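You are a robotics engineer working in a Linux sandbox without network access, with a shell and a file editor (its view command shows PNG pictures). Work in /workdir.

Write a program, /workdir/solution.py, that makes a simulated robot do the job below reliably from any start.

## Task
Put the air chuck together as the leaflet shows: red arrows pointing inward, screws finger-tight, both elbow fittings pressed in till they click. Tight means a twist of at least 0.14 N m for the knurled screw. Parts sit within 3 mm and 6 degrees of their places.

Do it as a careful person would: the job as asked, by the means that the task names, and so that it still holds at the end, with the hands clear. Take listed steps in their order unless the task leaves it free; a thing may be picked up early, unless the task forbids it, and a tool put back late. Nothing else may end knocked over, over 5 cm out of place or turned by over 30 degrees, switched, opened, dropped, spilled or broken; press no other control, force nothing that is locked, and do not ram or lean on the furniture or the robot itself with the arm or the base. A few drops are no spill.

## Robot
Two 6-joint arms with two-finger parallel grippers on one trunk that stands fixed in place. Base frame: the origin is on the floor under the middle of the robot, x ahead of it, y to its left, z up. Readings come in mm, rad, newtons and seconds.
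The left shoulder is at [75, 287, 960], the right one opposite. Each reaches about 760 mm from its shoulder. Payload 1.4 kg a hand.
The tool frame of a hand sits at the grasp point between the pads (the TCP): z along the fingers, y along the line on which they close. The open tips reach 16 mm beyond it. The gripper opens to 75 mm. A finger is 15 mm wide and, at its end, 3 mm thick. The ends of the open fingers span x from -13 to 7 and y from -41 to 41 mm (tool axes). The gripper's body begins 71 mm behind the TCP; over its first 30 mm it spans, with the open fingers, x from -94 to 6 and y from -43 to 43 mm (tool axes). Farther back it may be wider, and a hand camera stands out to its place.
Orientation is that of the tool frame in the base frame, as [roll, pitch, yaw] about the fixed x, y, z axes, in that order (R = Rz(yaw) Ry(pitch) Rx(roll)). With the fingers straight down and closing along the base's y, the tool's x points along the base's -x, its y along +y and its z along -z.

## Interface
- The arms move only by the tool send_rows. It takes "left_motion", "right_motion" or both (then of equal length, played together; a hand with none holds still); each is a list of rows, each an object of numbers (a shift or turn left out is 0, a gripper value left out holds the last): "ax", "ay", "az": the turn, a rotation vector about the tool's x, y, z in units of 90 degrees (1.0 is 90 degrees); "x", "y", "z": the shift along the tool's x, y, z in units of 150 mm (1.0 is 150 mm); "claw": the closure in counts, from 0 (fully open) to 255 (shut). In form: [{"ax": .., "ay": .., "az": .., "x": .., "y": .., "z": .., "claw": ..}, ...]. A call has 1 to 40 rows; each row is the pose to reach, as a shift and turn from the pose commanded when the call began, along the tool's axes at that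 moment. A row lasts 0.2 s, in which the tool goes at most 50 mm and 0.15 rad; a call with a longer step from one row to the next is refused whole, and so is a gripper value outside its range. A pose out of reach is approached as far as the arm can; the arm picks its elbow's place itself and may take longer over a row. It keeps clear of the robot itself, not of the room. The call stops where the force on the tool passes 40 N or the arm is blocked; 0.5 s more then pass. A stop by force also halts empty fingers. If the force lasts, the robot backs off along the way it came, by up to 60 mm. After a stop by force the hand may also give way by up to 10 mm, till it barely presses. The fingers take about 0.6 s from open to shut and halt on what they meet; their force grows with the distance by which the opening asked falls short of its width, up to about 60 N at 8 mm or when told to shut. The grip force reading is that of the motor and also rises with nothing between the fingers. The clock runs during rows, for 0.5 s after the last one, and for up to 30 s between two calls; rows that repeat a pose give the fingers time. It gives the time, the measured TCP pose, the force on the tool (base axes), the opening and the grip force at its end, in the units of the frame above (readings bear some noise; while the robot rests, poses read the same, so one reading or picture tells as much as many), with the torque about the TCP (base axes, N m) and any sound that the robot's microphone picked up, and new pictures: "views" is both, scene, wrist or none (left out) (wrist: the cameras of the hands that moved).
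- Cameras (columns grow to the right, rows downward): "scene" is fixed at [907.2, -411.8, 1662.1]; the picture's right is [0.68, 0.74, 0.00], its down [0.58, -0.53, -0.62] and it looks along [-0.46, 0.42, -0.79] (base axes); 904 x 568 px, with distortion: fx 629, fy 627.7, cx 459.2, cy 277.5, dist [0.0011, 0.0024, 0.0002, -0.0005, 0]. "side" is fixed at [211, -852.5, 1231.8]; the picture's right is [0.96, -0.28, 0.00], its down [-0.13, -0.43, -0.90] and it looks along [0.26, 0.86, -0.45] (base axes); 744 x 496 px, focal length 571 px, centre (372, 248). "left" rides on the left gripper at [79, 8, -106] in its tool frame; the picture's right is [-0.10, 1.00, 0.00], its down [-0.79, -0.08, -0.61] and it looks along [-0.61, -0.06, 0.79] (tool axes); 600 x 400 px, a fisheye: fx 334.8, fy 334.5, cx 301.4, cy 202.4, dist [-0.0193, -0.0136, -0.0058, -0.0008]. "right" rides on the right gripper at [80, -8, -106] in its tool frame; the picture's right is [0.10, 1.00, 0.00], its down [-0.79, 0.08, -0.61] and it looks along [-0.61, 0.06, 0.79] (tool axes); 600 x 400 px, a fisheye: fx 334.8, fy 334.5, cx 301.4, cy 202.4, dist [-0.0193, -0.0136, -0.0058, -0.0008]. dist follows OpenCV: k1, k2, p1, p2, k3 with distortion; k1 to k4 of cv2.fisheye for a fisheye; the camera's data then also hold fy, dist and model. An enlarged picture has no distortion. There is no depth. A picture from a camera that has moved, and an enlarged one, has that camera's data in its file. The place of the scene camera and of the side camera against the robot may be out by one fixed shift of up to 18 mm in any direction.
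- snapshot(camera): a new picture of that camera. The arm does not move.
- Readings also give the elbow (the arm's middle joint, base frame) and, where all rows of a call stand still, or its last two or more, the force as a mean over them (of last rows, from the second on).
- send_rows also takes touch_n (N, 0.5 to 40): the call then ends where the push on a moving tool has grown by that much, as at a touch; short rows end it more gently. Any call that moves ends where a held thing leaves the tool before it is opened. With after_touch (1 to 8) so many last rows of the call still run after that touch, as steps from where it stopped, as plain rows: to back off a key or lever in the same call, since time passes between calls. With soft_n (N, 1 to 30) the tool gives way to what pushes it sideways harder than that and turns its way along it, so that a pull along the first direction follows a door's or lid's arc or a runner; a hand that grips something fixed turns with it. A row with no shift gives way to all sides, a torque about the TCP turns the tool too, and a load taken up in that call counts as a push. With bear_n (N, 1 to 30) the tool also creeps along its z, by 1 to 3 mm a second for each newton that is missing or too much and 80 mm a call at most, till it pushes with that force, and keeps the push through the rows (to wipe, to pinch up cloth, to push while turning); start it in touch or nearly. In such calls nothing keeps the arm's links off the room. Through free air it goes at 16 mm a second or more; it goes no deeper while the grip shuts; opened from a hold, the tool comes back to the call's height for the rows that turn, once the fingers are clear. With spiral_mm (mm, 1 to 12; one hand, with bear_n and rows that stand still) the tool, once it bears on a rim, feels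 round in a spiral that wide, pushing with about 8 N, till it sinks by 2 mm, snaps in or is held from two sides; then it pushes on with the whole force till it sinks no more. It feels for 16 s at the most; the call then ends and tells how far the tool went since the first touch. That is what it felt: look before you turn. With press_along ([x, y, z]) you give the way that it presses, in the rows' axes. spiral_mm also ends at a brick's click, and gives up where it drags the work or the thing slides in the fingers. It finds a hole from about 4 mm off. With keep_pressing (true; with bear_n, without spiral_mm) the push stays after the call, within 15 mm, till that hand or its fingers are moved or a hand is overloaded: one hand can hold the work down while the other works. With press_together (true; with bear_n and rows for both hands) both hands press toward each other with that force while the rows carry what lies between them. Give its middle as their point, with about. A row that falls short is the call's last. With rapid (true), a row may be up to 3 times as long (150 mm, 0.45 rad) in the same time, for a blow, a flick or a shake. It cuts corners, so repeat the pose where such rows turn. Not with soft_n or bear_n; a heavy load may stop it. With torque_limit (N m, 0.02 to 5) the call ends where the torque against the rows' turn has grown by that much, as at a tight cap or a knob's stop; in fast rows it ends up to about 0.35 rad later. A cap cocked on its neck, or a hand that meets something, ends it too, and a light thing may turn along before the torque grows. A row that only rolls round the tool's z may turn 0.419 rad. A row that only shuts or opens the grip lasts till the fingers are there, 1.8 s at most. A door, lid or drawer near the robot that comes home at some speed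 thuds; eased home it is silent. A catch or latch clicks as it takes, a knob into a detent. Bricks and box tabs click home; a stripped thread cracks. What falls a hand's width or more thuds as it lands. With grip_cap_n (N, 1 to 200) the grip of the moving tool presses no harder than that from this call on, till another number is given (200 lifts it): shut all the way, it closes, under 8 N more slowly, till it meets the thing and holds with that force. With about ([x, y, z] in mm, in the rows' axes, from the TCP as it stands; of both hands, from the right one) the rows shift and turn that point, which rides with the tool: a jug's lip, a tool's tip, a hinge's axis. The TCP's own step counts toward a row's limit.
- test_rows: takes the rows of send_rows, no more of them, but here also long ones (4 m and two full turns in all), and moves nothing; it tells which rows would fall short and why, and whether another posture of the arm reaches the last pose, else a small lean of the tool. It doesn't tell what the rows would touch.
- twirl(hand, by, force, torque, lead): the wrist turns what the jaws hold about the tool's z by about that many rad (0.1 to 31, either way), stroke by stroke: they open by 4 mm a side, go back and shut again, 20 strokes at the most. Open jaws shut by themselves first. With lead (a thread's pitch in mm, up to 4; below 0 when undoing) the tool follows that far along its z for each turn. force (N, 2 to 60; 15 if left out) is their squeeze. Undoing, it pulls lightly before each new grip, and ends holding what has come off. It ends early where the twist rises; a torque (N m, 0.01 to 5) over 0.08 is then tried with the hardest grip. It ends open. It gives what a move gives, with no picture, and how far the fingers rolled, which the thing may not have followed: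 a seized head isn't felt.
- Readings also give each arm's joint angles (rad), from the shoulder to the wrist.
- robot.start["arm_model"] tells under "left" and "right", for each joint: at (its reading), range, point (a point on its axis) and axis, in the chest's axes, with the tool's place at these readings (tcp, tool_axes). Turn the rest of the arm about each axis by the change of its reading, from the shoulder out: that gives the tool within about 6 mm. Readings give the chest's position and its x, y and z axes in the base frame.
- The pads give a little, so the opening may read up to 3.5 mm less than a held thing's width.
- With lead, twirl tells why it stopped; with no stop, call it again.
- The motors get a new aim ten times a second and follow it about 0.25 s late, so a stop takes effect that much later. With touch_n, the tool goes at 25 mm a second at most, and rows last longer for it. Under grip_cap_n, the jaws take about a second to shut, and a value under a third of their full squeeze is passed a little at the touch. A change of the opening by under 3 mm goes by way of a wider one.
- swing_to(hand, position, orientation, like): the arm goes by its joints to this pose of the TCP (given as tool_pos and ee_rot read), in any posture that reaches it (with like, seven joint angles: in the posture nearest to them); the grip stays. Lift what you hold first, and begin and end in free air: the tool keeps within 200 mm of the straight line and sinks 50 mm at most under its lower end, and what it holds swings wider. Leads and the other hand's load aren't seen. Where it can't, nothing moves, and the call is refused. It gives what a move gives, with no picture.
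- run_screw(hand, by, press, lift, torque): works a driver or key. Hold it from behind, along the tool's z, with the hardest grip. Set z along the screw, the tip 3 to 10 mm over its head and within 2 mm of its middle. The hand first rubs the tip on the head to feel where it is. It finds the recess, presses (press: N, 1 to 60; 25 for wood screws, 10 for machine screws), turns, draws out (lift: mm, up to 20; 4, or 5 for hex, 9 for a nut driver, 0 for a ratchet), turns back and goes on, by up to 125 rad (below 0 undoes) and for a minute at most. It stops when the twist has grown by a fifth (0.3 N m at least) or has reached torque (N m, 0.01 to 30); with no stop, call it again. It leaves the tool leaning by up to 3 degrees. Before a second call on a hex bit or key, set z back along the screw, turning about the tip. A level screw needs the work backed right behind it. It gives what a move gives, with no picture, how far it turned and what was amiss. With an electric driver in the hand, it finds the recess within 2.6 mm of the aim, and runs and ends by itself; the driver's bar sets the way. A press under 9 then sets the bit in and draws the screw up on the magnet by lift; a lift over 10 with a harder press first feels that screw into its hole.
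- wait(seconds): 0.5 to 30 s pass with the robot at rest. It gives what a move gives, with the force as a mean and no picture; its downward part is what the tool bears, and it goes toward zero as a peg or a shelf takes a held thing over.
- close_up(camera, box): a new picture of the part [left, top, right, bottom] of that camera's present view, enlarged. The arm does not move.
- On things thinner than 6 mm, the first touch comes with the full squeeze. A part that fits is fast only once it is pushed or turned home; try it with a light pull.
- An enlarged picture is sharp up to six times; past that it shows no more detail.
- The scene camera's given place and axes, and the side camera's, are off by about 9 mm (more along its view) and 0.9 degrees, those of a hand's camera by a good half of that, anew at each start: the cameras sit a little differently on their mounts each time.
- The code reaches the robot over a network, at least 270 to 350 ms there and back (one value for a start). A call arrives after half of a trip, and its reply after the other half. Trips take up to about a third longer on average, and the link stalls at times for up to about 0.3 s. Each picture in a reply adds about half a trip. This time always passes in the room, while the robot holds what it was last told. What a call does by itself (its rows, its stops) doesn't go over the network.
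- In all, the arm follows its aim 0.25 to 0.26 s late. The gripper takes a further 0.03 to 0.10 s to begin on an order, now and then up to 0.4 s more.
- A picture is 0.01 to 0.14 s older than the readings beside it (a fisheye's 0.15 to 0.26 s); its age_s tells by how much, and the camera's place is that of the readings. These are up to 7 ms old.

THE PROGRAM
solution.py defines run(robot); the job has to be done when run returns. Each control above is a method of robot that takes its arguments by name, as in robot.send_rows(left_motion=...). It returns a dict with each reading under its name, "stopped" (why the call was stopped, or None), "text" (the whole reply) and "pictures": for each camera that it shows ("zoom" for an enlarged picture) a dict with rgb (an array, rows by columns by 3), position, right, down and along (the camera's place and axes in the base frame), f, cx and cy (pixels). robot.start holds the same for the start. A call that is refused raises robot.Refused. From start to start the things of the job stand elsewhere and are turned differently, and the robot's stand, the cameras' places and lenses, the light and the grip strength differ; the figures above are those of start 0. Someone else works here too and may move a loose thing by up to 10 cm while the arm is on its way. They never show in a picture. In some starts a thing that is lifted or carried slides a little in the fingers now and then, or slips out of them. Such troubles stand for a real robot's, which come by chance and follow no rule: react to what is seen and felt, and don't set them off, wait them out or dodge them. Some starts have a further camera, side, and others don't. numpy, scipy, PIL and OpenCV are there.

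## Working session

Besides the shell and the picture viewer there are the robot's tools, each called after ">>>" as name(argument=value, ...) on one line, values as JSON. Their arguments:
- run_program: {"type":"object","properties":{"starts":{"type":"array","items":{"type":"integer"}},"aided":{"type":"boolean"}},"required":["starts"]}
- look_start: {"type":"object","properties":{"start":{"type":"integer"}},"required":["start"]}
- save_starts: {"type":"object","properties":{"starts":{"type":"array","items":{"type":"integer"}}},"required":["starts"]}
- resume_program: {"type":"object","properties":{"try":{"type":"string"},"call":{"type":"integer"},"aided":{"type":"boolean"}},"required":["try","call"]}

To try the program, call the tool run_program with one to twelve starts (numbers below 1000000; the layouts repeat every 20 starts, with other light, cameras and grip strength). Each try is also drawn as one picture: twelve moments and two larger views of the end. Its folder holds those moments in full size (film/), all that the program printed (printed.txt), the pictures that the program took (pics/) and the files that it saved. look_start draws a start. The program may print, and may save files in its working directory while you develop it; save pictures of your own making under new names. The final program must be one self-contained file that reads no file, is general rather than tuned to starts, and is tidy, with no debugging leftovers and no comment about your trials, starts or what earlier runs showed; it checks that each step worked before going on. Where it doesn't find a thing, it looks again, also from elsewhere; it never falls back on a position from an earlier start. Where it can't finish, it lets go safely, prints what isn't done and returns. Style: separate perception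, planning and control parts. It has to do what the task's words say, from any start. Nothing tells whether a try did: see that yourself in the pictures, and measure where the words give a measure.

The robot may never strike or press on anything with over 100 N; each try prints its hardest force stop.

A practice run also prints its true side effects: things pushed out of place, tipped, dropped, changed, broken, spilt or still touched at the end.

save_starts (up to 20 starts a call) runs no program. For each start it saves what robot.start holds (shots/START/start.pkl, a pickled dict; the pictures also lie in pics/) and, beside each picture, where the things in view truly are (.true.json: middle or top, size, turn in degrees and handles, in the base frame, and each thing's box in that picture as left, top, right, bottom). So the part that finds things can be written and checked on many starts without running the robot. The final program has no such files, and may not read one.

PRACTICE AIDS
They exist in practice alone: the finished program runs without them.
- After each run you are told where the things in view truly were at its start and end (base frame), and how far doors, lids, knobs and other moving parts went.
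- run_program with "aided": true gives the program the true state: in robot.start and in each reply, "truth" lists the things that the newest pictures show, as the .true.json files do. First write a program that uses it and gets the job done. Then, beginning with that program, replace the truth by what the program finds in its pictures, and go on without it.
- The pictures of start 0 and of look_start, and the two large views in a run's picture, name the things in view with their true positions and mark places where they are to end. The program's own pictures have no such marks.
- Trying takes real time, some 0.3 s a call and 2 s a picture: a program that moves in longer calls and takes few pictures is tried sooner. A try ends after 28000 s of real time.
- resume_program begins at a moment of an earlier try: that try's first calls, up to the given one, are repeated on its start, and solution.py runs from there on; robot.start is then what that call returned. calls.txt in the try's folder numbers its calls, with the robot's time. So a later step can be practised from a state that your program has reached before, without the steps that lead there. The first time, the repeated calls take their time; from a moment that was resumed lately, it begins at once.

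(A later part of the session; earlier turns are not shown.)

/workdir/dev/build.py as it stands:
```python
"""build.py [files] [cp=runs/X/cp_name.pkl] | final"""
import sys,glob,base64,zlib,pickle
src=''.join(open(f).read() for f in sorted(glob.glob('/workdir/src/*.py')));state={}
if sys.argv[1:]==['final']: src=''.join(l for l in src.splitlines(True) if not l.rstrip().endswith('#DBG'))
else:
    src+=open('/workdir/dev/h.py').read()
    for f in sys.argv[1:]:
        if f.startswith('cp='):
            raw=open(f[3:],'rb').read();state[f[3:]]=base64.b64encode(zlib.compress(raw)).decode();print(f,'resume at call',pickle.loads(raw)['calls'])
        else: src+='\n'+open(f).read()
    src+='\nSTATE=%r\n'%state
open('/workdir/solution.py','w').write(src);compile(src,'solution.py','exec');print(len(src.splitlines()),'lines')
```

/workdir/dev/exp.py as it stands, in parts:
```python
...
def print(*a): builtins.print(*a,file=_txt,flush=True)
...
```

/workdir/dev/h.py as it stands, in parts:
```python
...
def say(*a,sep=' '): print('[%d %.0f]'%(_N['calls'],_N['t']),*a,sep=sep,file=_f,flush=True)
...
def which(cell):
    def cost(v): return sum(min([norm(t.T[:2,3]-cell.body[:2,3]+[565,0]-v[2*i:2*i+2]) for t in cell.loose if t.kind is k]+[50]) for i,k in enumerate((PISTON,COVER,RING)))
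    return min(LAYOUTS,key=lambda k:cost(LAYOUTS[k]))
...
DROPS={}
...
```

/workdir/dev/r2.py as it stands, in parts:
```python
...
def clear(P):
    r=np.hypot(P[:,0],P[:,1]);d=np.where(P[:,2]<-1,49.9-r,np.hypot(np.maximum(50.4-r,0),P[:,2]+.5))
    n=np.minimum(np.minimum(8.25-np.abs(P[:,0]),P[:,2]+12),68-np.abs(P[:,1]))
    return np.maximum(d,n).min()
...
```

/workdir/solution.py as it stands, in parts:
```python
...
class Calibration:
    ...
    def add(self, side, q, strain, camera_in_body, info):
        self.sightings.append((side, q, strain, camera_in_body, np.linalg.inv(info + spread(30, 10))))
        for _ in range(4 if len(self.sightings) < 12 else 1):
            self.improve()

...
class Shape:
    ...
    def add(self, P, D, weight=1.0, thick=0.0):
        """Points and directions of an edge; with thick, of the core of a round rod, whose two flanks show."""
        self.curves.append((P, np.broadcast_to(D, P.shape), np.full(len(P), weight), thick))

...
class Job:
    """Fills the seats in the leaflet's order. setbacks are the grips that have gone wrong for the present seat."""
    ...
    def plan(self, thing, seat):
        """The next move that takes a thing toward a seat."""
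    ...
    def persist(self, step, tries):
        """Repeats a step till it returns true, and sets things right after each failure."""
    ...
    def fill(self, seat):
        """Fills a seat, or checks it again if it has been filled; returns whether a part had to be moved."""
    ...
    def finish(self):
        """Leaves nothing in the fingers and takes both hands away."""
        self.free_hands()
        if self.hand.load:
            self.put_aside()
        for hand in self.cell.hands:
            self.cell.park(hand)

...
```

```bash
cd /workdir && cat src/i_job.py
```

```text
# ======================================================================================
# The job
# ======================================================================================

# The leaflet's steps, in stages of parts that stay in sight together: each with its seat in the chuck body's frame.
STAGES = [[(SPRING, flat(*at, -49)) for at in Body.POCKETS],
          [(PISTON, flat(0, 0, -29))],
          [(SLIDE, flat(0, 0, 0, yaw) @ flat(41.3, 0, -12.7)) for yaw in (90, -90)] + [(RING, flat(0, 0, Body.STEP))],
          [(COVER, flat(0, 0, 0))],
          [(SCREW, flat(*at, -7)) for at in Body.SCREW_HOLES],
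          [(BLOCK, flat(0, 0, 0, yaw) @ flat(42, 0, 5)) for yaw in (0, 90, -90, 180)]
          + [(ELBOW, flat(*at, Body.MANIFOLD)) for at in Body.PORTS]]


class Seat:
    """The place of one part in the chuck, and the thing that has been fitted there."""

    def __init__(self, cell, kind, place):
        self.cell, self.kind, self.place, self.thing = cell, kind, place, None

    @property
    def T(self):
        return self.cell.body @ self.place

    def holds(self, T, slack=1.0):
        """Whether a part in the pose T is in this seat; a screw need only stand in its hole."""
        off, turn = self.kind.misfit(T, self.T)
        if self.kind is SCREW:
            off[2] -= np.clip(off[2], 0, self.kind.proud)
        return norm(off) < (1.7 if self.kind is SLIDE else 2.2) * slack and turn < 4.8 * slack


class Job:
    """Fills the seats in the leaflet's order. setbacks are the grips that have gone wrong for the present seat."""

    def __init__(self, cell):
        self.cell, self.finder, self.handler = cell, Finder(cell), Handler(cell)
        self.stages = [[Seat(cell, *seat) for seat in stage] for stage in STAGES]
        self.hand, self.move, self.setbacks = cell.left, None, []

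    # ---- choosing

    def pick(self, seat):
        """The loose part for a seat: one that is in it already, else one that has been moved, else the nearest."""
        return min(self.finder.find(seat.kind),
                   key=lambda thing: (not seat.holds(thing.T), not thing.astray, not thing.handed, abs(thing.T[1, 3])))

    def spot(self, kind):
        """A free place on the bench before the chuck."""
        return np.array([self.cell.body[0, 3] - 150 - max(kind.shape.radius, 35), 0, self.cell.level(Body.BENCH)])

    def stops(self, thing):
        """The ways in which a part can be put down there, to be gripped anew."""
        cell, kind = self.cell, thing.kind
        solids = cell.solids(thing) + [level_solid(cell.level(Body.BENCH)), (Slab(999, 110), pose((0, 0, cell.level(TRAY))))]
        poses = [flat(0, 0, 0, yaw) for yaw in range(0, kind.period or 1, 15) if not (kind.big or kind.proud)]
        if thing.tumbled:
            poses += [flat(0, 0, 0, yaw) @ T for T in kind.tumbles for yaw in range(0, 360, 30)]
        return [Place(kind, shifted(T, self.spot(kind)), solids, 30) for T in poses]

    def plan(self, thing, seat):
        """The next move that takes a thing toward a seat."""
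        cell, kind = self.cell, thing.kind
        grips = all_grips(cell.models, kind, range(-122, 233, 6) if thing.tumbled else range(-20 * thing.astray, 57, 4))
        for grip in grips:
            grip.cost += 0.25 * sum(map(grip.resembles, self.setbacks))
        near = cell.solids(thing) + [level_solid(thing.ground)] + thing.bumps
        goal = Place(kind, seat.T, cell.solids(thing), kind.depth + (55 if kind is SPRING else 14), seat=True)
        for solids in [near + [cell.trays_round(*thing.solid)]] * thing.astray + [near]:
            for most in (3,) if thing.tumbled else (0, 1, 2)[not thing.handed:]:
                start = Place(kind, thing.T, solids, 30)
                move = plan_route(kind, grips, start, goal, self.stops(thing), most, 18 * thing.tumbled)
                if move:
                    g = move.grip; say('PLAN', kind.name, g.side, move.last, 'tilt %.0f hd %.0f %.0f' % (g.tilt, heading_of(move.start.T @ g.T), heading_of(move.end.T @ g.T)), g.hold.point, g.hold.width, 'spare %.1f %.1f' % (move.start.spare, move.end.spare), 'up', move.start.T[:3, 2].round(1), move.arrival[:3, 2].round(1))  #DBG
                    return move
        checkpoint(cell, 'nogrip%d' % _N['calls'])  #DBG
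        cell.miss(thing)
        raise Failure(f'no grip takes the {kind.name} to its seat')

    # ---- single steps

    def deliver(self):
        """Takes the carried part to the end of the present move and leaves it there."""
        hand, end, kind = self.hand, self.move.end, self.hand.load.kind
        if self.move.last:
            self.handler.insert(hand, end.T, self.move.grip.hold)
            if kind is ELBOW:
                self.handler.click_in(hand)
            self.handler.let_go(hand, end.T, end.spare, kind.depth + (50 if kind is SPRING else 25))
        else:
            self.handler.set_down(hand, self.move.arrival, end.spare, end.T)

    def put_aside(self):
        """Puts the carried part back where it was taken or, if that was in the chuck, on the bench."""
        T, kind = self.move.start.T, self.hand.load.kind
        if clearance(T[None, :3, 3], [(BODY, self.cell.body)]) < 22:
            T = flat(*self.spot(kind) - UP * kind.points[:, 2].min(), yaw_of(self.hand.carried))
        self.handler.set_down(self.hand, T, self.move.start.spare)

    def secure(self, thing, seat):
        """Checks a part that should be in its seat, and runs it down if it is a screw."""
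        cell = self.cell
        thing.T = seat.T
        T = self.handler.inspect(self.hand, thing)
        if not seat.holds(T, 2 if thing.fast else 1):
            thing.T, thing.astray = T, True
            raise (Hopeless if thing.fast else Failure)(f'the {thing.kind.name} is not in its place')
        if thing.kind is SCREW:
            Screwing(cell, thing).run_down()
        cell.loose.remove(thing)
        cell.fitted.append(thing)
        seat.thing = thing

    def advance(self, seat):
        """Takes the next step toward filling a seat; returns whether it is filled."""
        if not self.hand.load:
            thing = self.pick(seat)
            if seat.holds(thing.T):
                self.secure(thing, seat)
                return True
            self.move = self.plan(thing, seat)
            self.hand = self.cell.hand(self.move.grip.side)
            self.handler.take(thing, self.move)
        self.deliver()
        return False

    def prepare(self):
        self.cell.calibrate()
        self.finder.survey(self.cell.left, KINDS[:4])
        self.finder.survey(self.cell.right, KINDS[4:])
        return True

    # ---- going on after a failure

    def free_hands(self):
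        """Takes note of a part that has left the fingers, and brings both hands up."""
        hand = self.hand
        if hand.load and not self.move.grip.hold.spans(hand.width):
            say('LOST', hand.load.kind.name, hand.carried[:3, 3], hand.width, hand.heard)  #DBG
            lost = Thing(hand.load.kind, hand.carried)
            lost.astray, hand.load = True, None
            self.cell.missing.append(lost)
        for hand in self.cell.hands:
            self.handler.withdraw(hand)

    def recover(self):
        self.free_hands()
        if self.hand.load and self.setbacks.count(self.move.grip) > 1:
            self.put_aside()
        while self.cell.missing:
            self.finder.trace(self.cell.missing[-1])
            self.cell.missing.pop()

    def persist(self, step, tries):
        """Repeats a step till it returns true, and sets things right after each failure."""
        failure, self.move, self.setbacks = None, None, []
        for _ in range(tries):
            try:
                if failure:
                    self.recover()
                failure = None
                if step():
                    return
            except Hopeless:
                raise
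            except (Failure, np.linalg.LinAlgError) as error:
                say('FAILURE', error)  #DBG
                failure = error
                self.setbacks += [self.move.grip] if self.move else []
        raise Hopeless(failure or 'a part takes too many moves')

    # ---- the whole

    def fill(self, seat):
        """Fills a seat, or checks it again if it has been filled; returns whether a part had to be moved."""
        say('=== SEAT', seat.kind.name, seat.place[:3, 3], 'again' if seat.thing else '')  #DBG
        if seat.thing:
            self.cell.fitted.remove(seat.thing)
            self.cell.loose.append(seat.thing)
            seat.thing = None
        self.persist(lambda: self.advance(seat), 18)
        checkpoint(self.cell, 'n%d' % len(self.cell.fitted))  #DBG
        return self.move is not None

    def assemble(self, stage):
        """Fills a stage's seats, and looks again at each part that a later move may have disturbed."""
        waiting = list(stage)
        for _ in range(4 * len(stage)):
            seat = waiting.pop(0)
            if self.fill(seat):
                waiting += [other for other in stage if other.thing and other not in (seat, *waiting) and not other.thing.fast]
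            if not waiting:
                return
        raise Hopeless('parts keep leaving their seats')

    def finish(self):
        """Leaves nothing in the fingers and takes both hands away."""
        self.free_hands()
        if self.hand.load:
            self.put_aside()
        for hand in self.cell.hands:
            self.cell.park(hand)

    def run(self):
        try:
            self.persist(self.prepare, 3)
            for stage in self.stages:
                self.assemble(stage)
        except Hopeless as reason:
            print(f'Stopped: {reason}.')
        for _ in range(3):
            try:
                self.finish()
                break
            except Failure as reason:
                print(f'The hands are not clear yet: {reason}.')
        missing = [seat.kind.name for stage in self.stages for seat in stage if not seat.thing]
        print('Not fitted: ' + ', '.join(missing) + '.' if missing else 'The chuck is assembled.')


def run(robot):
    Job(Cell(robot)).run()
```

```bash
cd /workdir && ls runs | tail -32 | tr '\n' ' '; echo; grep -H -E "LOST|left the tool" runs/02[3-9]*/log.txt | cut -c1-220 | head -30
```

```text
023_start110 023_start111 024_start120 024_start121 024_start122 024_start123 024_start124 024_start125 024_start126 024_start127 024_start128 024_start129 024_start130 024_start131 025_start121 025_start125 026_start140 026_start141 026_start146 027_start0 028_start150 028_start151 028_start152 028_start153 028_start154 028_start155 028_start156 028_start157 028_start158 028_start159 028_start160 028_start161 
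runs/023_start102/log.txt:[271 760] TEXT ['stopped in row 9 (left hand): the held thing left the tool']
runs/023_start102/log.txt:[271 760] FAILURE stopped in row 9 (left hand): the held thing left the tool; the commanded pose is now the measured one
runs/023_start102/log.txt:[271 760] LOST slide [439.55 284.68 791.4 ] [-116.79  284.34  -12.27] 
runs/023_start102/log.txt:[491 1418] TEXT ['stopped in row 8 (right hand): the held thing left the tool']
runs/023_start102/log.txt:[491 1418] FAILURE stopped in row 8 (right hand): the held thing left the tool; the commanded pose is now the measured one
runs/023_start102/log.txt:[492 1421] LOST cover [565.18   8.95 826.95] [ 8.5   8.46 23.28] 
runs/023_start103/log.txt:[238 673] TEXT ['stopped in row 10 (right hand): the held thing left the tool']
runs/023_start103/log.txt:[238 673] FAILURE stopped in row 10 (right hand): the held thing left the tool; the commanded pose is now the measured one
runs/023_start103/log.txt:[239 676] LOST slide [445.63   1.95 842.46] [-125.98   17.91   39.84] 
runs/023_start108/log.txt:[175 514] TEXT ['stopped in row 9 (left hand): the held thing left the tool']
runs/023_start108/log.txt:[175 514] FAILURE stopped in row 9 (left hand): the held thing left the tool; the commanded pose is now the measured one
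runs/023_start108/log.txt:[175 514] LOST slide [440.13 195.4  788.04] [-127.08  205.04  -14.23] 
runs/023_start108/log.txt:[330 986] TEXT ['stopped in row 11 (right hand): the held thing left the tool']
runs/023_start108/log.txt:[330 986] FAILURE stopped in row 11 (right hand): the held thing left the tool; the commanded pose is now the measured one
runs/023_start108/log.txt:[331 988] LOST cover [ 625.35 -153.04  842.67] [  67.15 -138.45   40.4 ] 
runs/023_start108/log.txt:[353 1078] TEXT ['stopped in row 6 (right hand): the held thing left the tool']
runs/023_start108/log.txt:[353 1078] FAILURE stopped in row 6 (right hand): the held thing left the tool; the commanded pose is now the measured one
runs/023_start108/log.txt:[354 1080] LOST cover [ 629.81 -143.26  845.11] [  71.36 -128.55   42.84] 
runs/023_start108/log.txt:[905 2597] TEXT ['stops so far: 2, the hardest at 40 N', 'stopped in row 10 (right hand): the held thing left the tool']
runs/023_start108/log.txt:[905 2597] FAILURE stopped in row 10 (right hand): the held thing left the tool; the commanded pose is now the measured one
runs/023_start108/log.txt:[906 2600] LOST screw [610.76 -51.1  819.41] [ 49.91 -36.92  17.13] 
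runs/023_start109/log.txt:[147 430] TEXT ['stopped in row 10 (left hand): the held thing left the tool']
runs/023_start109/log.txt:[147 430] FAILURE stopped in row 10 (left hand): the held thing left the tool; the commanded pose is now the measured one
runs/023_start109/log.txt:[147 430] LOST piston [588.11 430.55 791.44] [ 37.04 420.83 -11.12] 
runs/024_start121/log.txt:[77 242] FAILURE the held thing left the tool
runs/024_start121/log.txt:[77 242] LOST spring [437.24 176.69 784.27] 0.0 
runs/025_start121/log.txt:[82 232] FAILURE the held thing left the tool
runs/025_start121/log.txt:[82 232] LOST spring [437.55 178.14 787.83] 0.2 
runs/025_start125/log.txt:[192 566] FAILURE the held thing left the tool
runs/025_start125/log.txt:[192 566] LOST slide [400.14 206.75 790.15] 0.0 
```

```bash
cd /workdir && for r in 150 151; do grep -n -E "FAILURE|LOST|seek|confirm|TEXT" runs/028_start$r/log.txt | grep -v "torque\|shot" | cut -c1-230 | head -14; echo; done; grep -c "" runs/028_start15*/log.txt | head -3; grep -H FAILURE runs/028_start1*/log.txt | sed 's/.*FAILURE//' | sort | uniq -c | sort -rn
```

```text
151:[109 311] FAILURE the spring is not where it was
486:[303 808] TEXT ['stopped in row 7 (right hand): the held thing left the tool']
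487:[303 808] FAILURE stopped in row 7 (right hand): the held thing left the tool; the commanded pose is now the measured one
488:[303 808] LOST cover [ 648.49 -219.32  803.6 ] 0.0 
495:[310 824] seek cover [ 648.15 -219.32  808.59] 70 0.91/0.85 [ 626. -211.  757.] [0.   0.01 1.  ]
499:[312 840]  confirm 0.86/0.81 715 [ 624.24 -209.72  754.85] [0.01 0.01 1.  ] moved [-1.66  0.88 -2.55]
1298:[944 2633] TEXT ['heard: snap']
1347:[973 2697] TEXT ['heard: snap']

94:[69 211] FAILURE the spring is not where it was
1278:[935 2675] TEXT ['stopped in row 9 (right hand): the held thing left the tool']
1279:[935 2675] FAILURE stopped in row 9 (right hand): the held thing left the tool; the commanded pose is now the measured one
1280:[935 2675] LOST block [ 381.07 -291.9   788.24] 0.0 
1287:[942 2696] seek block [ 381.12 -291.73  799.74] 70 0.75/0.70 [ 382. -293.  769.] [0.01 0.06 1.  ] 0.82/0.77 [ 382. -293.  764.] [-0.04 -0.18  0.98] 0.70/0.66 [ 382. -295.  756.] [-0.11 -0.94 -0.32]
1291:[944 2721]  confirm 0.82/0.67 119 [ 382.17 -294.04  768.15] [-0.01 -0.01  1.  ] moved [-0.13 -0.76 -1.17]
1428:[1025 2943] TEXT ['heard: snap']
1477:[1055 3013] TEXT ['heard: snap']

runs/028_start150/log.txt:1395
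runs/028_start151/log.txt:1527
runs/028_start152/log.txt:1517
     18  no grip takes the spring to its seat
      7  the slide is not in its place
      5  the spring is not where it was
      1  stopped in row 9 (right hand): the held thing left the tool; the commanded pose is now the measured one
      1  stopped in row 7 (right hand): the held thing left the tool; the commanded pose is now the measured one
      1  something is in the way beside the piston
```

```bash
cd /workdir && cat > dev/x13.py <<'EOF'
LIMIT=6500
def exp(cell):
    J=Job(cell);J.persist(J.prepare,3);w=which(cell);S=J.stages
    if w%3==1: plan=[(S[0][0],0),(S[0][1],.4),(S[0][2],0),(S[1][0],0),(S[2][0],0),(S[2][1],.35),(S[2][2],0)]
    elif w%3==2: plan=[(S[5][4],0),(S[5][5],.3),(S[3][0],None),(S[5][0],0),(S[5][1],.3),(S[5][2],.6),(S[4][0],0)]
    else: plan=[(S[3][0],0),(S[4][0],0),(S[4][1],.3),(S[5][4],0),(S[5][5],0),(S[5][0],.15)]
    if w==16: plan=[(s,None) for s in S[0]]+plan[3:]
    out=[]
    for seat,u in plan:
        DROPS.clear();DROPS[seat.kind.name]=[u];t0=_time.time()
        try: J.fill(seat);res='ok'
        except Hopeless as e:
            res='FAIL '+str(e)[:40]
            try: J.finish()
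            except Failure as e: say('finish',e)
            cell.missing.clear();cell.loose=[t for t in cell.loose if not(t.kind is seat.kind and (t.astray or t.handed))]
        say('RESULT',seat.kind.name,u,res,'real %.0f'%(_time.time()-t0));print(seat.kind.name,u,res,'%.0f'%(_time.time()-t0))
    J.finish()
EOF
python dev/build.py dev/x13.py && cat > dev/names.py <<'EOF'
import ast,builtins,sys
t=ast.parse(open('/workdir/solution.py').read());defs=set(dir(builtins));uses={}
for n in ast.walk(t):
    if isinstance(n,(ast.FunctionDef,ast.ClassDef)): defs.add(n.name)
    elif isinstance(n,ast.Name): (uses.setdefault(n.id,n.lineno) if isinstance(n.ctx,ast.Load) else defs.add(n.id))
    elif isinstance(n,ast.arg): defs.add(n.arg)
    elif isinstance(n,ast.alias): defs.add((n.asname or n.name).split('.')[0])
    elif isinstance(n,ast.ExceptHandler) and n.name: defs.add(n.name)
print('undefined',{k:v for k,v in uses.items() if k not in defs})
attrs={n.attr for n in ast.walk(t) if isinstance(n,ast.Attribute) and isinstance(n.ctx,ast.Load)}
top=[n.name for n in ast.walk(t) if isinstance(n,(ast.FunctionDef,ast.ClassDef))]+[x.id for n in ast.walk(t) if isinstance(n,ast.Assign) for g in n.targets for x in ast.walk(g) if isinstance(x,ast.Name) and isinstance(x.ctx,ast.Store)]
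top+=[n.attr for n in ast.walk(t) if isinstance(n,ast.Attribute) and isinstance(n.ctx,ast.Store)]
print('unused',sorted({k for k in top if k not in uses and k not in attrs and not k.startswith('_')}))
EOF
python dev/names.py
```

```text
2690 lines
undefined {}
unused ['job_of', 'on_level']
```

>>> run_program(starts=[162,163,164,165,166,167,168,169,170,171,172,176])

```text
start 162: the program ran to its end; ended at 1422 s after 509 calls; force stops 0; side effects: none; picture: runs/029_start162/film.png
truly, at the start (base frame, mm): green spring middle [413.0, 449.0, 768.0], turned -86.0 degrees; green spring middle [416.0, 394.0, 768.0], turned -86.0 degrees; green spring middle [420.0, 339.0, 768.0], turned -86.0 degrees; bronze piston middle [640.0, 416.0, 748.0], turned -84.0 degrees; wedge slide middle [448.0, 281.0, 764.0], turned 8.0 degrees; wedge slide middle [451.0, 229.0, 764.0], turned 0.0 degrees; red seal ring middle [624.0, 209.0, 757.0], turned -103.0 degrees; chuck cover middle [633.0, -264.0, 759.0], turned -79.0 degrees; locating block middle [424.0, -179.0, 769.0], turned -6.0 degrees; locating block middle [416.0, -222.0, 769.0], turned -12.0 degrees; locating block middle [409.0, -265.0, 769.0], turned -6.0 degrees; locating block middle [402.0, -309.0, 770.0], turned -12.0 degrees; knurled screw middle [476.0, -203.0, 761.0], turned -99.0 degrees; knurled screw middle [465.0, -272.0, 761.0], turned -99.0 degrees; knurled screw middle [453.0, -341.0, 761.0], turned -99.0 degrees; knurled screw middle [442.0, -410.0, 761.0], turned -99.0 degrees
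truly, at the end (base frame, mm): green spring middle [413.0, 449.0, 768.0], turned -86.0 degrees; green spring middle [416.0, 394.0, 768.0], turned -86.0 degrees; green spring middle [420.0, 339.0, 768.0], turned -86.0 degrees; bronze piston middle [640.0, 416.0, 748.0], turned -84.0 degrees; wedge slide middle [448.0, 281.0, 764.0], turned 8.0 degrees; wedge slide middle [451.0, 229.0, 764.0], turned 0.0 degrees; red seal ring middle [624.0, 209.0, 757.0], turned -103.0 degrees; chuck cover middle [565.0, -1.0, 807.0], turned -90.0 degrees; locating block middle [565.0, 41.0, 818.0], turned -90.0 degrees; locating block middle [607.0, -1.0, 818.0], turned -1.0 degrees; locating block middle [565.0, -42.0, 819.0], turned -90.0 degrees; locating block middle [529.0, -216.0, 751.0], turned -15.0 degrees; knurled screw middle [607.0, 42.0, 810.0], turned -93.0 degrees; knurled screw middle [464.0, -272.0, 761.0], turned -99.0 degrees; knurled screw middle [453.0, -341.0, 761.0], turned -99.0 degrees; knurled screw middle [441.0, -410.0, 761.0], turned -99.0 degrees
elbow 0 ok 208
elbow 0.3 ok 445
cover None ok 90
block 0 ok 172
block 0.3 ok 136
block 0.6 ok 161
screw 0 ok 550

start 163: the program ran to its end; ended at 1769 s after 604 calls; force stops 0; side effects: none; picture: runs/029_start163/film.png
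truly, at the start (base frame, mm): green spring middle [382.0, 425.0, 768.0], turned -87.0 degrees; green spring middle [384.0, 370.0, 768.0], turned -87.0 degrees; green spring middle [387.0, 316.0, 768.0], turned -87.0 degrees; bronze piston middle [688.0, 374.0, 748.0], turned -81.0 degrees; wedge slide middle [414.0, 257.0, 764.0], turned 7.0 degrees; wedge slide middle [416.0, 205.0, 764.0], turned -1.0 degrees; red seal ring middle [622.0, 205.0, 757.0], turned -101.0 degrees; chuck cover middle [638.0, -250.0, 759.0], turned -76.0 degrees; locating block middle [383.0, -186.0, 769.0], turned 11.0 degrees; locating block middle [390.0, -229.0, 769.0], turned 5.0 degrees; locating block middle [396.0, -273.0, 769.0], turned 11.0 degrees; locating block middle [402.0, -316.0, 770.0], turned 5.0 degrees; knurled screw middle [441.0, -193.0, 761.0], turned -82.0 degrees; knurled screw middle [451.0, -262.0, 761.0], turned -82.0 degrees; knurled screw middle [461.0, -331.0, 761.0], turned -82.0 degrees; knurled screw middle [471.0, -401.0, 761.0], turned -82.0 degrees
truly, at the end (base frame, mm): green spring middle [382.0, 425.0, 768.0], turned -87.0 degrees; green spring middle [384.0, 370.0, 768.0], turned -87.0 degrees; green spring middle [387.0, 316.0, 768.0], turned -87.0 degrees; bronze piston middle [688.0, 374.0, 748.0], turned -81.0 degrees; wedge slide middle [414.0, 257.0, 764.0], turned 7.0 degrees; wedge slide middle [416.0, 205.0, 764.0], turned -1.0 degrees; red seal ring middle [622.0, 205.0, 757.0], turned -101.0 degrees; chuck cover middle [565.0, 0.0, 807.0], turned -90.0 degrees; locating block middle [608.0, 0.0, 818.0], turned 0.0 degrees; locating block middle [389.0, -230.0, 769.0], turned 5.0 degrees; locating block middle [395.0, -273.0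, 769.0], turned 11.0 degrees; locating block middle [401.0, -317.0, 770.0], turned 5.0 degrees; knurled screw middle [456.0, -185.0, 768.0], turned -61.0 degrees; knurled screw middle [607.0, 42.0, 810.0], turned -73.0 degrees; knurled screw middle [505.0, -281.0, 750.0], turned -101.0 degrees; knurled screw middle [607.0, -42.0, 810.0], turned -102.0 degrees
cover 0 ok 299
screw 0 ok 733
screw 0.3 ok 708
elbow 0 ok 167
elbow 0 ok 151
block 0.15 ok 142

start 164: the program ran to its end; ended at 1652 s after 549 calls; force stops 0; side effects: none; picture: runs/029_start164/film.png
truly, at the start (base frame, mm): green spring middle [421.0, 395.0, 768.0], turned -97.0 degrees; green spring middle [414.0, 340.0, 768.0], turned -97.0 degrees; green spring middle [407.0, 285.0, 768.0], turned -97.0 degrees; bronze piston middle [613.0, 404.0, 748.0], turned -81.0 degrees; wedge slide middle [424.0, 223.0, 764.0], turned -3.0 degrees; wedge slide middle [417.0, 171.0, 764.0], turned -11.0 degrees; red seal ring middle [612.0, 224.0, 757.0], turned -97.0 degrees; chuck cover middle [615.0, -223.0, 759.0], turned -84.0 degrees; locating block middle [429.0, -195.0, 769.0], turned 3.0 degrees; locating block middle [429.0, -239.0, 769.0], turned -3.0 degrees; locating block middle [429.0, -283.0, 769.0], turned 3.0 degrees; locating block middle [429.0, -327.0, 770.0], turned -3.0 degrees; knurled screw middle [485.0, -210.0, 761.0], turned -90.0 degrees; knurled screw middle [485.0, -280.0, 761.0], turned -90.0 degrees; knurled screw middle [485.0, -350.0, 761.0], turned -90.0 degrees; knurled screw middle [485.0, -420.0, 761.0], turned -90.0 degrees
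truly, at the end (base frame, mm): green spring middle [552.0, -25.0, 762.0], turned -153.0 degrees; green spring middle [551.0, 24.0, 762.0], turned -15.0 degrees; green spring middle [593.0, -1.0, 762.0], turned -172.0 degrees; bronze piston middle [565.0, -1.0, 781.0], turned -81.0 degrees; wedge slide middle [566.0, -42.0, 795.0], turned -92.0 degrees; wedge slide middle [565.0, 42.0, 795.0], turned 90.0 degrees; red seal ring middle [565.0, 0.0, 799.0], turned -103.0 degrees; chuck cover middle [615.0, -223.0, 759.0], turned -84.0 degrees; locating block middle [429.0, -195.0, 769.0], turned 3.0 degrees; locating block middle [429.0, -239.0, 769.0], turned -3.0 degrees; locating block middle [429.0, -283.0, 769.0], turned 3.0 degrees; locating block middle [429.0, -327.0, 770.0], turned -3.0 degrees; knurled screw middle [485.0, -210.0, 761.0], turned -90.0 degrees; knurled screw middle [485.0, -280.0, 761.0], turned -90.0 degrees; knurled screw middle [485.0, -350.0, 761.0], turned -90.0 degrees; knurled screw middle [485.0, -420.0, 761.0], turned -90.0 degrees
spring 0 ok 202
spring 0.4 ok 300
spring 0 ok 155
piston 0 ok 139
slide 0 ok 307
slide 0.35 ok 740
ring 0 ok 182

start 165: the program ran to its end; ended at 2189 s after 627 calls; force stops 0; side effects: none; picture: runs/029_start165/film.png
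truly, at the start (base frame, mm): green spring middle [386.0, 424.0, 768.0], turned -90.0 degrees; green spring middle [385.0, 369.0, 768.0], turned -90.0 degrees; green spring middle [385.0, 314.0, 768.0], turned -90.0 degrees; bronze piston middle [553.0, 417.0, 748.0], turned -127.0 degrees; wedge slide middle [409.0, 254.0, 764.0], turned 4.0 degrees; wedge slide middle [409.0, 202.0, 764.0], turned -4.0 degrees; red seal ring middle [609.0, 217.0, 757.0], turned -98.0 degrees; chuck cover middle [604.0, -233.0, 759.0], turned -85.0 degrees; locating block middle [393.0, -174.0, 769.0], turned 4.0 degrees; locating block middle [394.0, -218.0, 769.0], turned -2.0 degrees; locating block middle [395.0, -262.0, 769.0], turned 4.0 degrees; locating block middle [396.0, -306.0, 770.0], turned -2.0 degrees; knurled screw middle [449.0, -188.0, 761.0], turned -89.0 degrees; knurled screw middle [451.0, -258.0, 761.0], turned -89.0 degrees; knurled screw middle [452.0, -328.0, 761.0], turned -89.0 degrees; knurled screw middle [454.0, -398.0, 761.0], turned -89.0 degrees
truly, at the end (base frame, mm): green spring middle [386.0, 424.0, 768.0], turned -90.0 degrees; green spring middle [385.0, 369.0, 768.0], turned -90.0 degrees; green spring middle [385.0, 314.0, 768.0], turned -90.0 degrees; bronze piston middle [553.0, 417.0, 748.0], turned -127.0 degrees; wedge slide middle [409.0, 254.0, 764.0], turned 4.0 degrees; wedge slide middle [409.0, 202.0, 764.0], turned -4.0 degrees; red seal ring middle [609.0, 217.0, 757.0], turned -98.0 degrees; chuck cover middle [565.0, 0.0, 807.0], turned -90.0 degrees; locating block middle [607.0, -1.0, 818.0], turned 0.0 degrees; locating block middle [565.0, 42.0, 818.0], turned 90.0 degrees; locating block middle [490.0, -157.0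, 746.0], turned -148.0 degrees; locating block middle [395.0, -305.0, 770.0], turned -2.0 degrees; knurled screw middle [607.0, 42.0, 810.0], turned -56.0 degrees; knurled screw middle [451.0, -258.0, 761.0], turned -84.0 degrees; knurled screw middle [451.0, -328.0, 761.0], turned -89.0 degrees; knurled screw middle [452.0, -398.0, 761.0], turned -89.0 degrees
elbow 0 ok 240
elbow 0.3 ok 333
cover None ok 90
block 0 ok 125
block 0.3 ok 194
block 0.6 FAIL something is in the way beside the block 1330
screw 0 ok 622

start 166: the program ran to its end; ended at 1712 s after 570 calls; force stops 0; side effects: none; picture: runs/029_start166/film.png
truly, at the start (base frame, mm): green spring middle [427.0, 385.0, 768.0], turned -100.0 degrees; green spring middle [418.0, 331.0, 768.0], turned -100.0 degrees; green spring middle [408.0, 276.0, 768.0], turned -100.0 degrees; bronze piston middle [675.0, 409.0, 748.0], turned -86.0 degrees; wedge slide middle [422.0, 213.0, 764.0], turned -6.0 degrees; wedge slide middle [413.0, 162.0, 764.0], turned -14.0 degrees; red seal ring middle [637.0, 213.0, 757.0], turned -81.0 degrees; chuck cover middle [611.0, -258.0, 759.0], turned -69.0 degrees; locating block middle [386.0, -159.0, 769.0], turned 8.0 degrees; locating block middle [390.0, -203.0, 769.0], turned 2.0 degrees; locating block middle [394.0, -247.0, 769.0], turned 8.0 degrees; locating block middle [397.0, -291.0, 770.0], turned 2.0 degrees; knurled screw middle [443.0, -170.0, 761.0], turned -85.0 degrees; knurled screw middle [449.0, -239.0, 761.0], turned -85.0 degrees; knurled screw middle [455.0, -309.0, 761.0], turned -85.0 degrees; knurled screw middle [461.0, -379.0, 761.0], turned -85.0 degrees
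truly, at the end (base frame, mm): green spring middle [427.0, 385.0, 768.0], turned -100.0 degrees; green spring middle [418.0, 331.0, 768.0], turned -100.0 degrees; green spring middle [408.0, 276.0, 768.0], turned -100.0 degrees; bronze piston middle [675.0, 409.0, 748.0], turned -86.0 degrees; wedge slide middle [422.0, 213.0, 764.0], turned -6.0 degrees; wedge slide middle [413.0, 162.0, 764.0], turned -14.0 degrees; red seal ring middle [637.0, 213.0, 757.0], turned -81.0 degrees; chuck cover middle [565.0, -1.0, 807.0], turned -90.0 degrees; locating block middle [607.0, -1.0, 818.0], turned -1.0 degrees; locating block middle [390.0, -203.0, 769.0], turned 2.0 degrees; locating block middle [394.0, -247.0, 769.0], turned 8.0 degrees; locating block middle [397.0, -291.0, 770.0], turned 2.0 degrees; knurled screw middle [607.0, 42.0, 810.0], turned -76.0 degrees; knurled screw middle [607.0, -43.0, 810.0], turned 90.0 degrees; knurled screw middle [455.0, -309.0, 761.0], turned -85.0 degrees; knurled screw middle [460.0, -379.0, 761.0], turned -85.0 degrees
cover 0 ok 271
screw 0 ok 652
screw 0.3 ok 883
elbow 0 ok 158
elbow 0 ok 171
block 0.15 ok 116

start 167: the program ran to its end; ended at 3573 s after 935 calls; force stops 0; side effects: none; picture: runs/029_start167/film.png
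truly, at the start (base frame, mm): green spring middle [410.0, 403.0, 768.0], turned -90.0 degrees; green spring middle [410.0, 348.0, 768.0], turned -90.0 degrees; green spring middle [410.0, 293.0, 768.0], turned -90.0 degrees; bronze piston middle [674.0, 404.0, 748.0], turned -91.0 degrees; wedge slide middle [434.0, 233.0, 764.0], turned 4.0 degrees; wedge slide middle [435.0, 181.0, 764.0], turned -4.0 degrees; red seal ring middle [630.0, 245.0, 757.0], turned -99.0 degrees; chuck cover middle [629.0, -220.0, 759.0], turned -69.0 degrees; locating block middle [407.0, -166.0, 769.0], turned 0.0 degrees; locating block middle [405.0, -209.0, 769.0], turned -6.0 degrees; locating block middle [402.0, -253.0, 769.0], turned 0.0 degrees; locating block middle [399.0, -297.0, 770.0], turned -6.0 degrees; knurled screw middle [462.0, -184.0, 761.0], turned -93.0 degrees; knurled screw middle [458.0, -254.0, 761.0], turned -93.0 degrees; knurled screw middle [454.0, -324.0, 761.0], turned -93.0 degrees; knurled screw middle [450.0, -393.0, 761.0], turned -93.0 degrees
truly, at the end (base frame, mm): green spring middle [551.0, 25.0, 762.0], turned -7.0 degrees; green spring middle [459.0, 156.0, 765.0], turned 116.0 degrees; green spring middle [593.0, 0.0, 762.0], turned 171.0 degrees; bronze piston middle [564.0, -2.0, 778.0], turned -66.0 degrees; wedge slide middle [565.0, 42.0, 795.0], turned 90.0 degrees; wedge slide middle [564.0, -41.0, 794.0], turned -88.0 degrees; red seal ring middle [565.0, 0.0, 799.0], turned -90.0 degrees; chuck cover middle [629.0, -220.0, 759.0], turned -69.0 degrees; locating block middle [407.0, -166.0, 769.0], turned 0.0 degrees; locating block middle [405.0, -209.0, 769.0], turned -6.0 degrees; locating block middle [402.0, -253.0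, 769.0], turned 0.0 degrees; locating block middle [399.0, -297.0, 770.0], turned -6.0 degrees; knurled screw middle [462.0, -184.0, 761.0], turned -93.0 degrees; knurled screw middle [458.0, -254.0, 761.0], turned -93.0 degrees; knurled screw middle [454.0, -324.0, 761.0], turned -93.0 degrees; knurled screw middle [450.0, -393.0, 761.0], turned -93.0 degrees
spring 0 ok 231
spring 0.4 ok 320
spring 0 FAIL no loose spring is found 164
piston 0 FAIL something is in the way beside the pisto 1387
slide 0 ok 759
slide 0.35 FAIL no loose slide is found 1412
ring 0 ok 140

start 168: the program ran to its end; ended at 1859 s after 616 calls; force stops 0; side effects: none; picture: runs/029_start168/film.png
truly, at the start (base frame, mm): green spring middle [391.0, 423.0, 768.0], turned -84.0 degrees; green spring middle [397.0, 369.0, 768.0], turned -84.0 degrees; green spring middle [403.0, 314.0, 768.0], turned -84.0 degrees; bronze piston middle [589.0, 405.0, 748.0], turned -58.0 degrees; wedge slide middle [434.0, 257.0, 764.0], turned 10.0 degrees; wedge slide middle [440.0, 205.0, 764.0], turned 2.0 degrees; red seal ring middle [623.0, 211.0, 757.0], turned -92.0 degrees; chuck cover middle [646.0, -252.0, 759.0], turned -83.0 degrees; locating block middle [377.0, -159.0, 769.0], turned 11.0 degrees; locating block middle [383.0, -202.0, 769.0], turned 5.0 degrees; locating block middle [390.0, -246.0, 769.0], turned 11.0 degrees; locating block middle [396.0, -289.0, 770.0], turned 5.0 degrees; knurled screw middle [435.0, -165.0, 761.0], turned -82.0 degrees; knurled screw middle [445.0, -235.0, 761.0], turned -82.0 degrees; knurled screw middle [455.0, -304.0, 761.0], turned -82.0 degrees; knurled screw middle [465.0, -373.0, 761.0], turned -82.0 degrees
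truly, at the end (base frame, mm): green spring middle [391.0, 423.0, 768.0], turned -84.0 degrees; green spring middle [397.0, 369.0, 768.0], turned -84.0 degrees; green spring middle [403.0, 314.0, 768.0], turned -84.0 degrees; bronze piston middle [589.0, 405.0, 748.0], turned -58.0 degrees; wedge slide middle [434.0, 257.0, 764.0], turned 10.0 degrees; wedge slide middle [440.0, 205.0, 764.0], turned 2.0 degrees; red seal ring middle [623.0, 211.0, 757.0], turned -92.0 degrees; chuck cover middle [565.0, -1.0, 807.0], turned -90.0 degrees; locating block middle [607.0, -1.0, 818.0], turned 0.0 degrees; locating block middle [565.0, 41.0, 818.0], turned -90.0 degrees; locating block middle [565.0, -43.0, 819.0], turned 90.0 degrees; locating block middle [396.0, -289.0, 770.0], turned 5.0 degrees; knurled screw middle [607.0, 42.0, 810.0], turned 109.0 degrees; knurled screw middle [445.0, -234.0, 761.0], turned -82.0 degrees; knurled screw middle [455.0, -304.0, 761.0], turned -82.0 degrees; knurled screw middle [465.0, -373.0, 761.0], turned -82.0 degrees
elbow 0 ok 302
elbow 0.3 ok 412
cover None ok 99
block 0 ok 137
block 0.3 ok 221
block 0.6 ok 199
screw 0 ok 1229

start 169: the program ran to its end; ended at 1728 s after 580 calls; force stops 0; side effects: none; picture: runs/029_start169/film.png
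truly, at the start (base frame, mm): green spring middle [403.0, 388.0, 768.0], turned -83.0 degrees; green spring middle [409.0, 334.0, 768.0], turned -83.0 degrees; green spring middle [416.0, 279.0, 768.0], turned -83.0 degrees; bronze piston middle [587.0, 417.0, 748.0], turned -94.0 degrees; wedge slide middle [447.0, 222.0, 764.0], turned 11.0 degrees; wedge slide middle [453.0, 170.0, 764.0], turned 3.0 degrees; red seal ring middle [653.0, 227.0, 757.0], turned -83.0 degrees; chuck cover middle [651.0, -244.0, 759.0], turned -78.0 degrees; locating block middle [397.0, -166.0, 769.0], turned 9.0 degrees; locating block middle [402.0, -209.0, 769.0], turned 3.0 degrees; locating block middle [406.0, -253.0, 769.0], turned 9.0 degrees; locating block middle [411.0, -297.0, 770.0], turned 3.0 degrees; knurled screw middle [454.0, -175.0, 761.0], turned -84.0 degrees; knurled screw middle [462.0, -244.0, 761.0], turned -84.0 degrees; knurled screw middle [469.0, -314.0, 761.0], turned -84.0 degrees; knurled screw middle [476.0, -384.0, 761.0], turned -84.0 degrees
truly, at the end (base frame, mm): green spring middle [403.0, 388.0, 768.0], turned -83.0 degrees; green spring middle [409.0, 334.0, 768.0], turned -83.0 degrees; green spring middle [416.0, 279.0, 768.0], turned -83.0 degrees; bronze piston middle [587.0, 417.0, 748.0], turned -94.0 degrees; wedge slide middle [447.0, 222.0, 764.0], turned 11.0 degrees; wedge slide middle [453.0, 170.0, 764.0], turned 3.0 degrees; red seal ring middle [653.0, 227.0, 757.0], turned -83.0 degrees; chuck cover middle [565.0, 0.0, 807.0], turned -90.0 degrees; locating block middle [607.0, -1.0, 818.0], turned -1.0 degrees; locating block middle [401.0, -209.0, 769.0], turned 3.0 degrees; locating block middle [406.0, -253.0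, 769.0], turned 9.0 degrees; locating block middle [410.0, -297.0, 770.0], turned 3.0 degrees; knurled screw middle [607.0, 42.0, 810.0], turned -73.0 degrees; knurled screw middle [607.0, -43.0, 810.0], turned -99.0 degrees; knurled screw middle [468.0, -314.0, 761.0], turned -84.0 degrees; knurled screw middle [475.0, -383.0, 761.0], turned -84.0 degrees
cover 0 ok 271
screw 0 ok 648
screw 0.3 ok 660
elbow 0 ok 164
elbow 0 ok 178
block 0.15 ok 199

start 170: the program ran to its end; ended at 3055 s after 833 calls; force stops 0; side effects: none; picture: runs/029_start170/film.png
truly, at the start (base frame, mm): green spring middle [402.0, 401.0, 768.0], turned -83.0 degrees; green spring middle [409.0, 346.0, 768.0], turned -83.0 degrees; green spring middle [416.0, 292.0, 768.0], turned -83.0 degrees; bronze piston middle [597.0, 391.0, 748.0], turned -118.0 degrees; wedge slide middle [447.0, 235.0, 764.0], turned 11.0 degrees; wedge slide middle [454.0, 184.0, 764.0], turned 3.0 degrees; red seal ring middle [624.0, 209.0, 757.0], turned -88.0 degrees; chuck cover middle [630.0, -225.0, 759.0], turned -76.0 degrees; locating block middle [397.0, -145.0, 769.0], turned 4.0 degrees; locating block middle [397.0, -189.0, 769.0], turned -2.0 degrees; locating block middle [397.0, -233.0, 769.0], turned 4.0 degrees; locating block middle [398.0, -277.0, 770.0], turned -2.0 degrees; knurled screw middle [453.0, -159.0, 761.0], turned -89.0 degrees; knurled screw middle [453.0, -229.0, 761.0], turned -89.0 degrees; knurled screw middle [454.0, -299.0, 761.0], turned -89.0 degrees; knurled screw middle [455.0, -369.0, 761.0], turned -89.0 degrees
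truly, at the end (base frame, mm): green spring middle [551.0, 24.0, 763.0], turned 5.0 degrees; green spring middle [440.0, 212.0, 768.0], turned 111.0 degrees; green spring middle [593.0, 0.0, 763.0], turned -111.0 degrees; bronze piston middle [563.0, -4.0, 778.0], turned -53.0 degrees; wedge slide middle [565.0, -40.0, 794.0], turned -90.0 degrees; wedge slide middle [564.0, 39.0, 795.0], turned 88.0 degrees; red seal ring middle [565.0, 0.0, 799.0], turned -95.0 degrees; chuck cover middle [630.0, -225.0, 759.0], turned -76.0 degrees; locating block middle [397.0, -145.0, 769.0], turned 4.0 degrees; locating block middle [397.0, -189.0, 769.0], turned -2.0 degrees; locating block middle [397.0, -233.0, 769.0], turned 4.0 degrees; locating block middle [398.0, -277.0, 770.0], turned -2.0 degrees; knurled screw middle [453.0, -159.0, 761.0], turned -89.0 degrees; knurled screw middle [453.0, -229.0, 761.0], turned -89.0 degrees; knurled screw middle [454.0, -299.0, 761.0], turned -89.0 degrees; knurled screw middle [455.0, -369.0, 761.0], turned -89.0 degrees
spring 0 ok 243
spring 0.4 ok 362
spring 0 FAIL no loose spring is found 175
piston 0 FAIL a part takes too many moves 1650
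slide 0 ok 179
slide 0.35 FAIL no loose slide is found 1025
ring 0 ok 133

start 171: the program ran to its end; ended at 1690 s after 502 calls; force stops 0; side effects: none; picture: runs/029_start171/film.png
truly, at the start (base frame, mm): green spring middle [390.0, 416.0, 768.0], turned -84.0 degrees; green spring middle [396.0, 361.0, 768.0], turned -84.0 degrees; green spring middle [402.0, 307.0, 768.0], turned -84.0 degrees; bronze piston middle [638.0, 426.0, 748.0], turned -65.0 degrees; wedge slide middle [432.0, 250.0, 764.0], turned 10.0 degrees; wedge slide middle [438.0, 198.0, 764.0], turned 2.0 degrees; red seal ring middle [646.0, 230.0, 757.0], turned -98.0 degrees; chuck cover middle [633.0, -235.0, 759.0], turned -91.0 degrees; locating block middle [411.0, -154.0, 769.0], turned -2.0 degrees; locating block middle [407.0, -198.0, 769.0], turned -8.0 degrees; locating block middle [403.0, -242.0, 769.0], turned -2.0 degrees; locating block middle [400.0, -286.0, 770.0], turned -8.0 degrees; knurled screw middle [466.0, -174.0, 761.0], turned -95.0 degrees; knurled screw middle [460.0, -244.0, 761.0], turned -95.0 degrees; knurled screw middle [453.0, -313.0, 761.0], turned -95.0 degrees; knurled screw middle [447.0, -383.0, 761.0], turned -95.0 degrees
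truly, at the end (base frame, mm): green spring middle [390.0, 416.0, 768.0], turned -84.0 degrees; green spring middle [396.0, 361.0, 768.0], turned -84.0 degrees; green spring middle [402.0, 307.0, 768.0], turned -84.0 degrees; bronze piston middle [638.0, 426.0, 748.0], turned -65.0 degrees; wedge slide middle [432.0, 250.0, 764.0], turned 10.0 degrees; wedge slide middle [438.0, 198.0, 764.0], turned 2.0 degrees; red seal ring middle [646.0, 230.0, 757.0], turned -98.0 degrees; chuck cover middle [565.0, -1.0, 807.0], turned -90.0 degrees; locating block middle [607.0, -1.0, 818.0], turned 0.0 degrees; locating block middle [565.0, -43.0, 819.0], turned -90.0 degrees; locating block middle [565.0, 41.0, 818.0], turned -90.0 degrees; locating block middle [485.0, -203.0, 769.0], turned -47.0 degrees; knurled screw middle [607.0, 42.0, 810.0], turned -88.0 degrees; knurled screw middle [458.0, -243.0, 761.0], turned -95.0 degrees; knurled screw middle [452.0, -313.0, 761.0], turned -95.0 degrees; knurled screw middle [447.0, -383.0, 761.0], turned -95.0 degrees
elbow 0 ok 216
elbow 0.3 FAIL no loose elbow is found 725
cover None ok 89
block 0 ok 172
block 0.3 ok 254
block 0.6 ok 209
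screw 0 ok 598

start 172: the program ran to its end; ended at 1632 s after 542 calls; force stops 0; side effects: none; picture: runs/029_start172/film.png
truly, at the start (base frame, mm): green spring middle [418.0, 394.0, 768.0], turned -98.0 degrees; green spring middle [410.0, 340.0, 768.0], turned -98.0 degrees; green spring middle [402.0, 286.0, 768.0], turned -98.0 degrees; bronze piston middle [687.0, 386.0, 748.0], turned -117.0 degrees; wedge slide middle [417.0, 223.0, 764.0], turned -4.0 degrees; wedge slide middle [410.0, 171.0, 764.0], turned -12.0 degrees; red seal ring middle [668.0, 195.0, 757.0], turned -97.0 degrees; chuck cover middle [605.0, -275.0, 759.0], turned -98.0 degrees; locating block middle [415.0, -184.0, 769.0], turned -5.0 degrees; locating block middle [408.0, -227.0, 769.0], turned -11.0 degrees; locating block middle [402.0, -271.0, 769.0], turned -5.0 degrees; locating block middle [396.0, -314.0, 770.0], turned -11.0 degrees; knurled screw middle [468.0, -206.0, 761.0], turned -98.0 degrees; knurled screw middle [458.0, -276.0, 761.0], turned -98.0 degrees; knurled screw middle [448.0, -345.0, 761.0], turned -98.0 degrees; knurled screw middle [438.0, -414.0, 761.0], turned -98.0 degrees
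truly, at the end (base frame, mm): green spring middle [418.0, 394.0, 768.0], turned -98.0 degrees; green spring middle [410.0, 340.0, 768.0], turned -98.0 degrees; green spring middle [402.0, 286.0, 768.0], turned -98.0 degrees; bronze piston middle [687.0, 386.0, 748.0], turned -117.0 degrees; wedge slide middle [417.0, 223.0, 764.0], turned -4.0 degrees; wedge slide middle [410.0, 171.0, 764.0], turned -12.0 degrees; red seal ring middle [668.0, 195.0, 757.0], turned -97.0 degrees; chuck cover middle [565.0, -1.0, 807.0], turned -90.0 degrees; locating block middle [414.0, -184.0, 769.0], turned -5.0 degrees; locating block middle [607.0, -1.0, 818.0], turned 0.0 degrees; locating block middle [402.0, -271.0, 769.0], turned -5.0 degrees; locating block middle [395.0, -314.0, 770.0], turned -11.0 degrees; knurled screw middle [607.0, 42.0, 810.0], turned -94.0 degrees; knurled screw middle [607.0, -43.0, 810.0], turned -117.0 degrees; knurled screw middle [448.0, -345.0, 761.0], turned -98.0 degrees; knurled screw middle [438.0, -414.0, 761.0], turned -98.0 degrees
cover 0 ok 268
screw 0 ok 609
screw 0.3 ok 780
elbow 0 ok 171
elbow 0 ok 166
block 0.15 ok 141

start 176: the program ran to its end; ended at 1468 s after 513 calls; force stops 2, the hardest at 40 N; side effects: none; picture: runs/029_start176/film.png
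truly, at the start (base frame, mm): green spring middle [428.0, 410.0, 768.0], turned -96.0 degrees; green spring middle [422.0, 356.0, 768.0], turned -96.0 degrees; green spring middle [416.0, 301.0, 768.0], turned -96.0 degrees; bronze piston middle [644.0, 387.0, 748.0], turned -65.0 degrees; wedge slide middle [434.0, 239.0, 764.0], turned -2.0 degrees; wedge slide middle [428.0, 187.0, 764.0], turned -10.0 degrees; red seal ring middle [628.0, 203.0, 757.0], turned -92.0 degrees; chuck cover middle [651.0, -253.0, 759.0], turned -70.0 degrees; locating block middle [426.0, -200.0, 769.0], turned 1.0 degrees; locating block middle [424.0, -244.0, 769.0], turned -5.0 degrees; locating block middle [423.0, -288.0, 769.0], turned 1.0 degrees; locating block middle [422.0, -332.0, 770.0], turned -5.0 degrees; knurled screw middle [481.0, -216.0, 761.0], turned -92.0 degrees; knurled screw middle [479.0, -286.0, 761.0], turned -92.0 degrees; knurled screw middle [477.0, -356.0, 761.0], turned -92.0 degrees; knurled screw middle [475.0, -426.0, 761.0], turned -92.0 degrees
truly, at the end (base frame, mm): green spring middle [552.0, -24.0, 762.0], turned 168.0 degrees; green spring middle [552.0, 24.0, 762.0], turned 152.0 degrees; green spring middle [593.0, 0.0, 762.0], turned -138.0 degrees; bronze piston middle [566.0, 0.0, 781.0], turned -90.0 degrees; wedge slide middle [565.0, -41.0, 795.0], turned -90.0 degrees; wedge slide middle [565.0, 40.0, 795.0], turned 90.0 degrees; red seal ring middle [565.0, 0.0, 799.0], turned -98.0 degrees; chuck cover middle [651.0, -253.0, 759.0], turned -70.0 degrees; locating block middle [426.0, -200.0, 769.0], turned 1.0 degrees; locating block middle [424.0, -244.0, 769.0], turned -5.0 degrees; locating block middle [423.0,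 -288.0, 769.0], turned 1.0 degrees; locating block middle [422.0, -332.0, 770.0], turned -5.0 degrees; knurled screw middle [481.0, -216.0, 761.0], turned -92.0 degrees; knurled screw middle [479.0, -286.0, 761.0], turned -92.0 degrees; knurled screw middle [477.0, -356.0, 761.0], turned -92.0 degrees; knurled screw middle [475.0, -426.0, 761.0], turned -92.0 degrees
spring 0 ok 331
spring 0.4 ok 596
spring 0 ok 151
piston 0 ok 163
slide 0 ok 147
slide 0.35 ok 226
ring 0 ok 151
```

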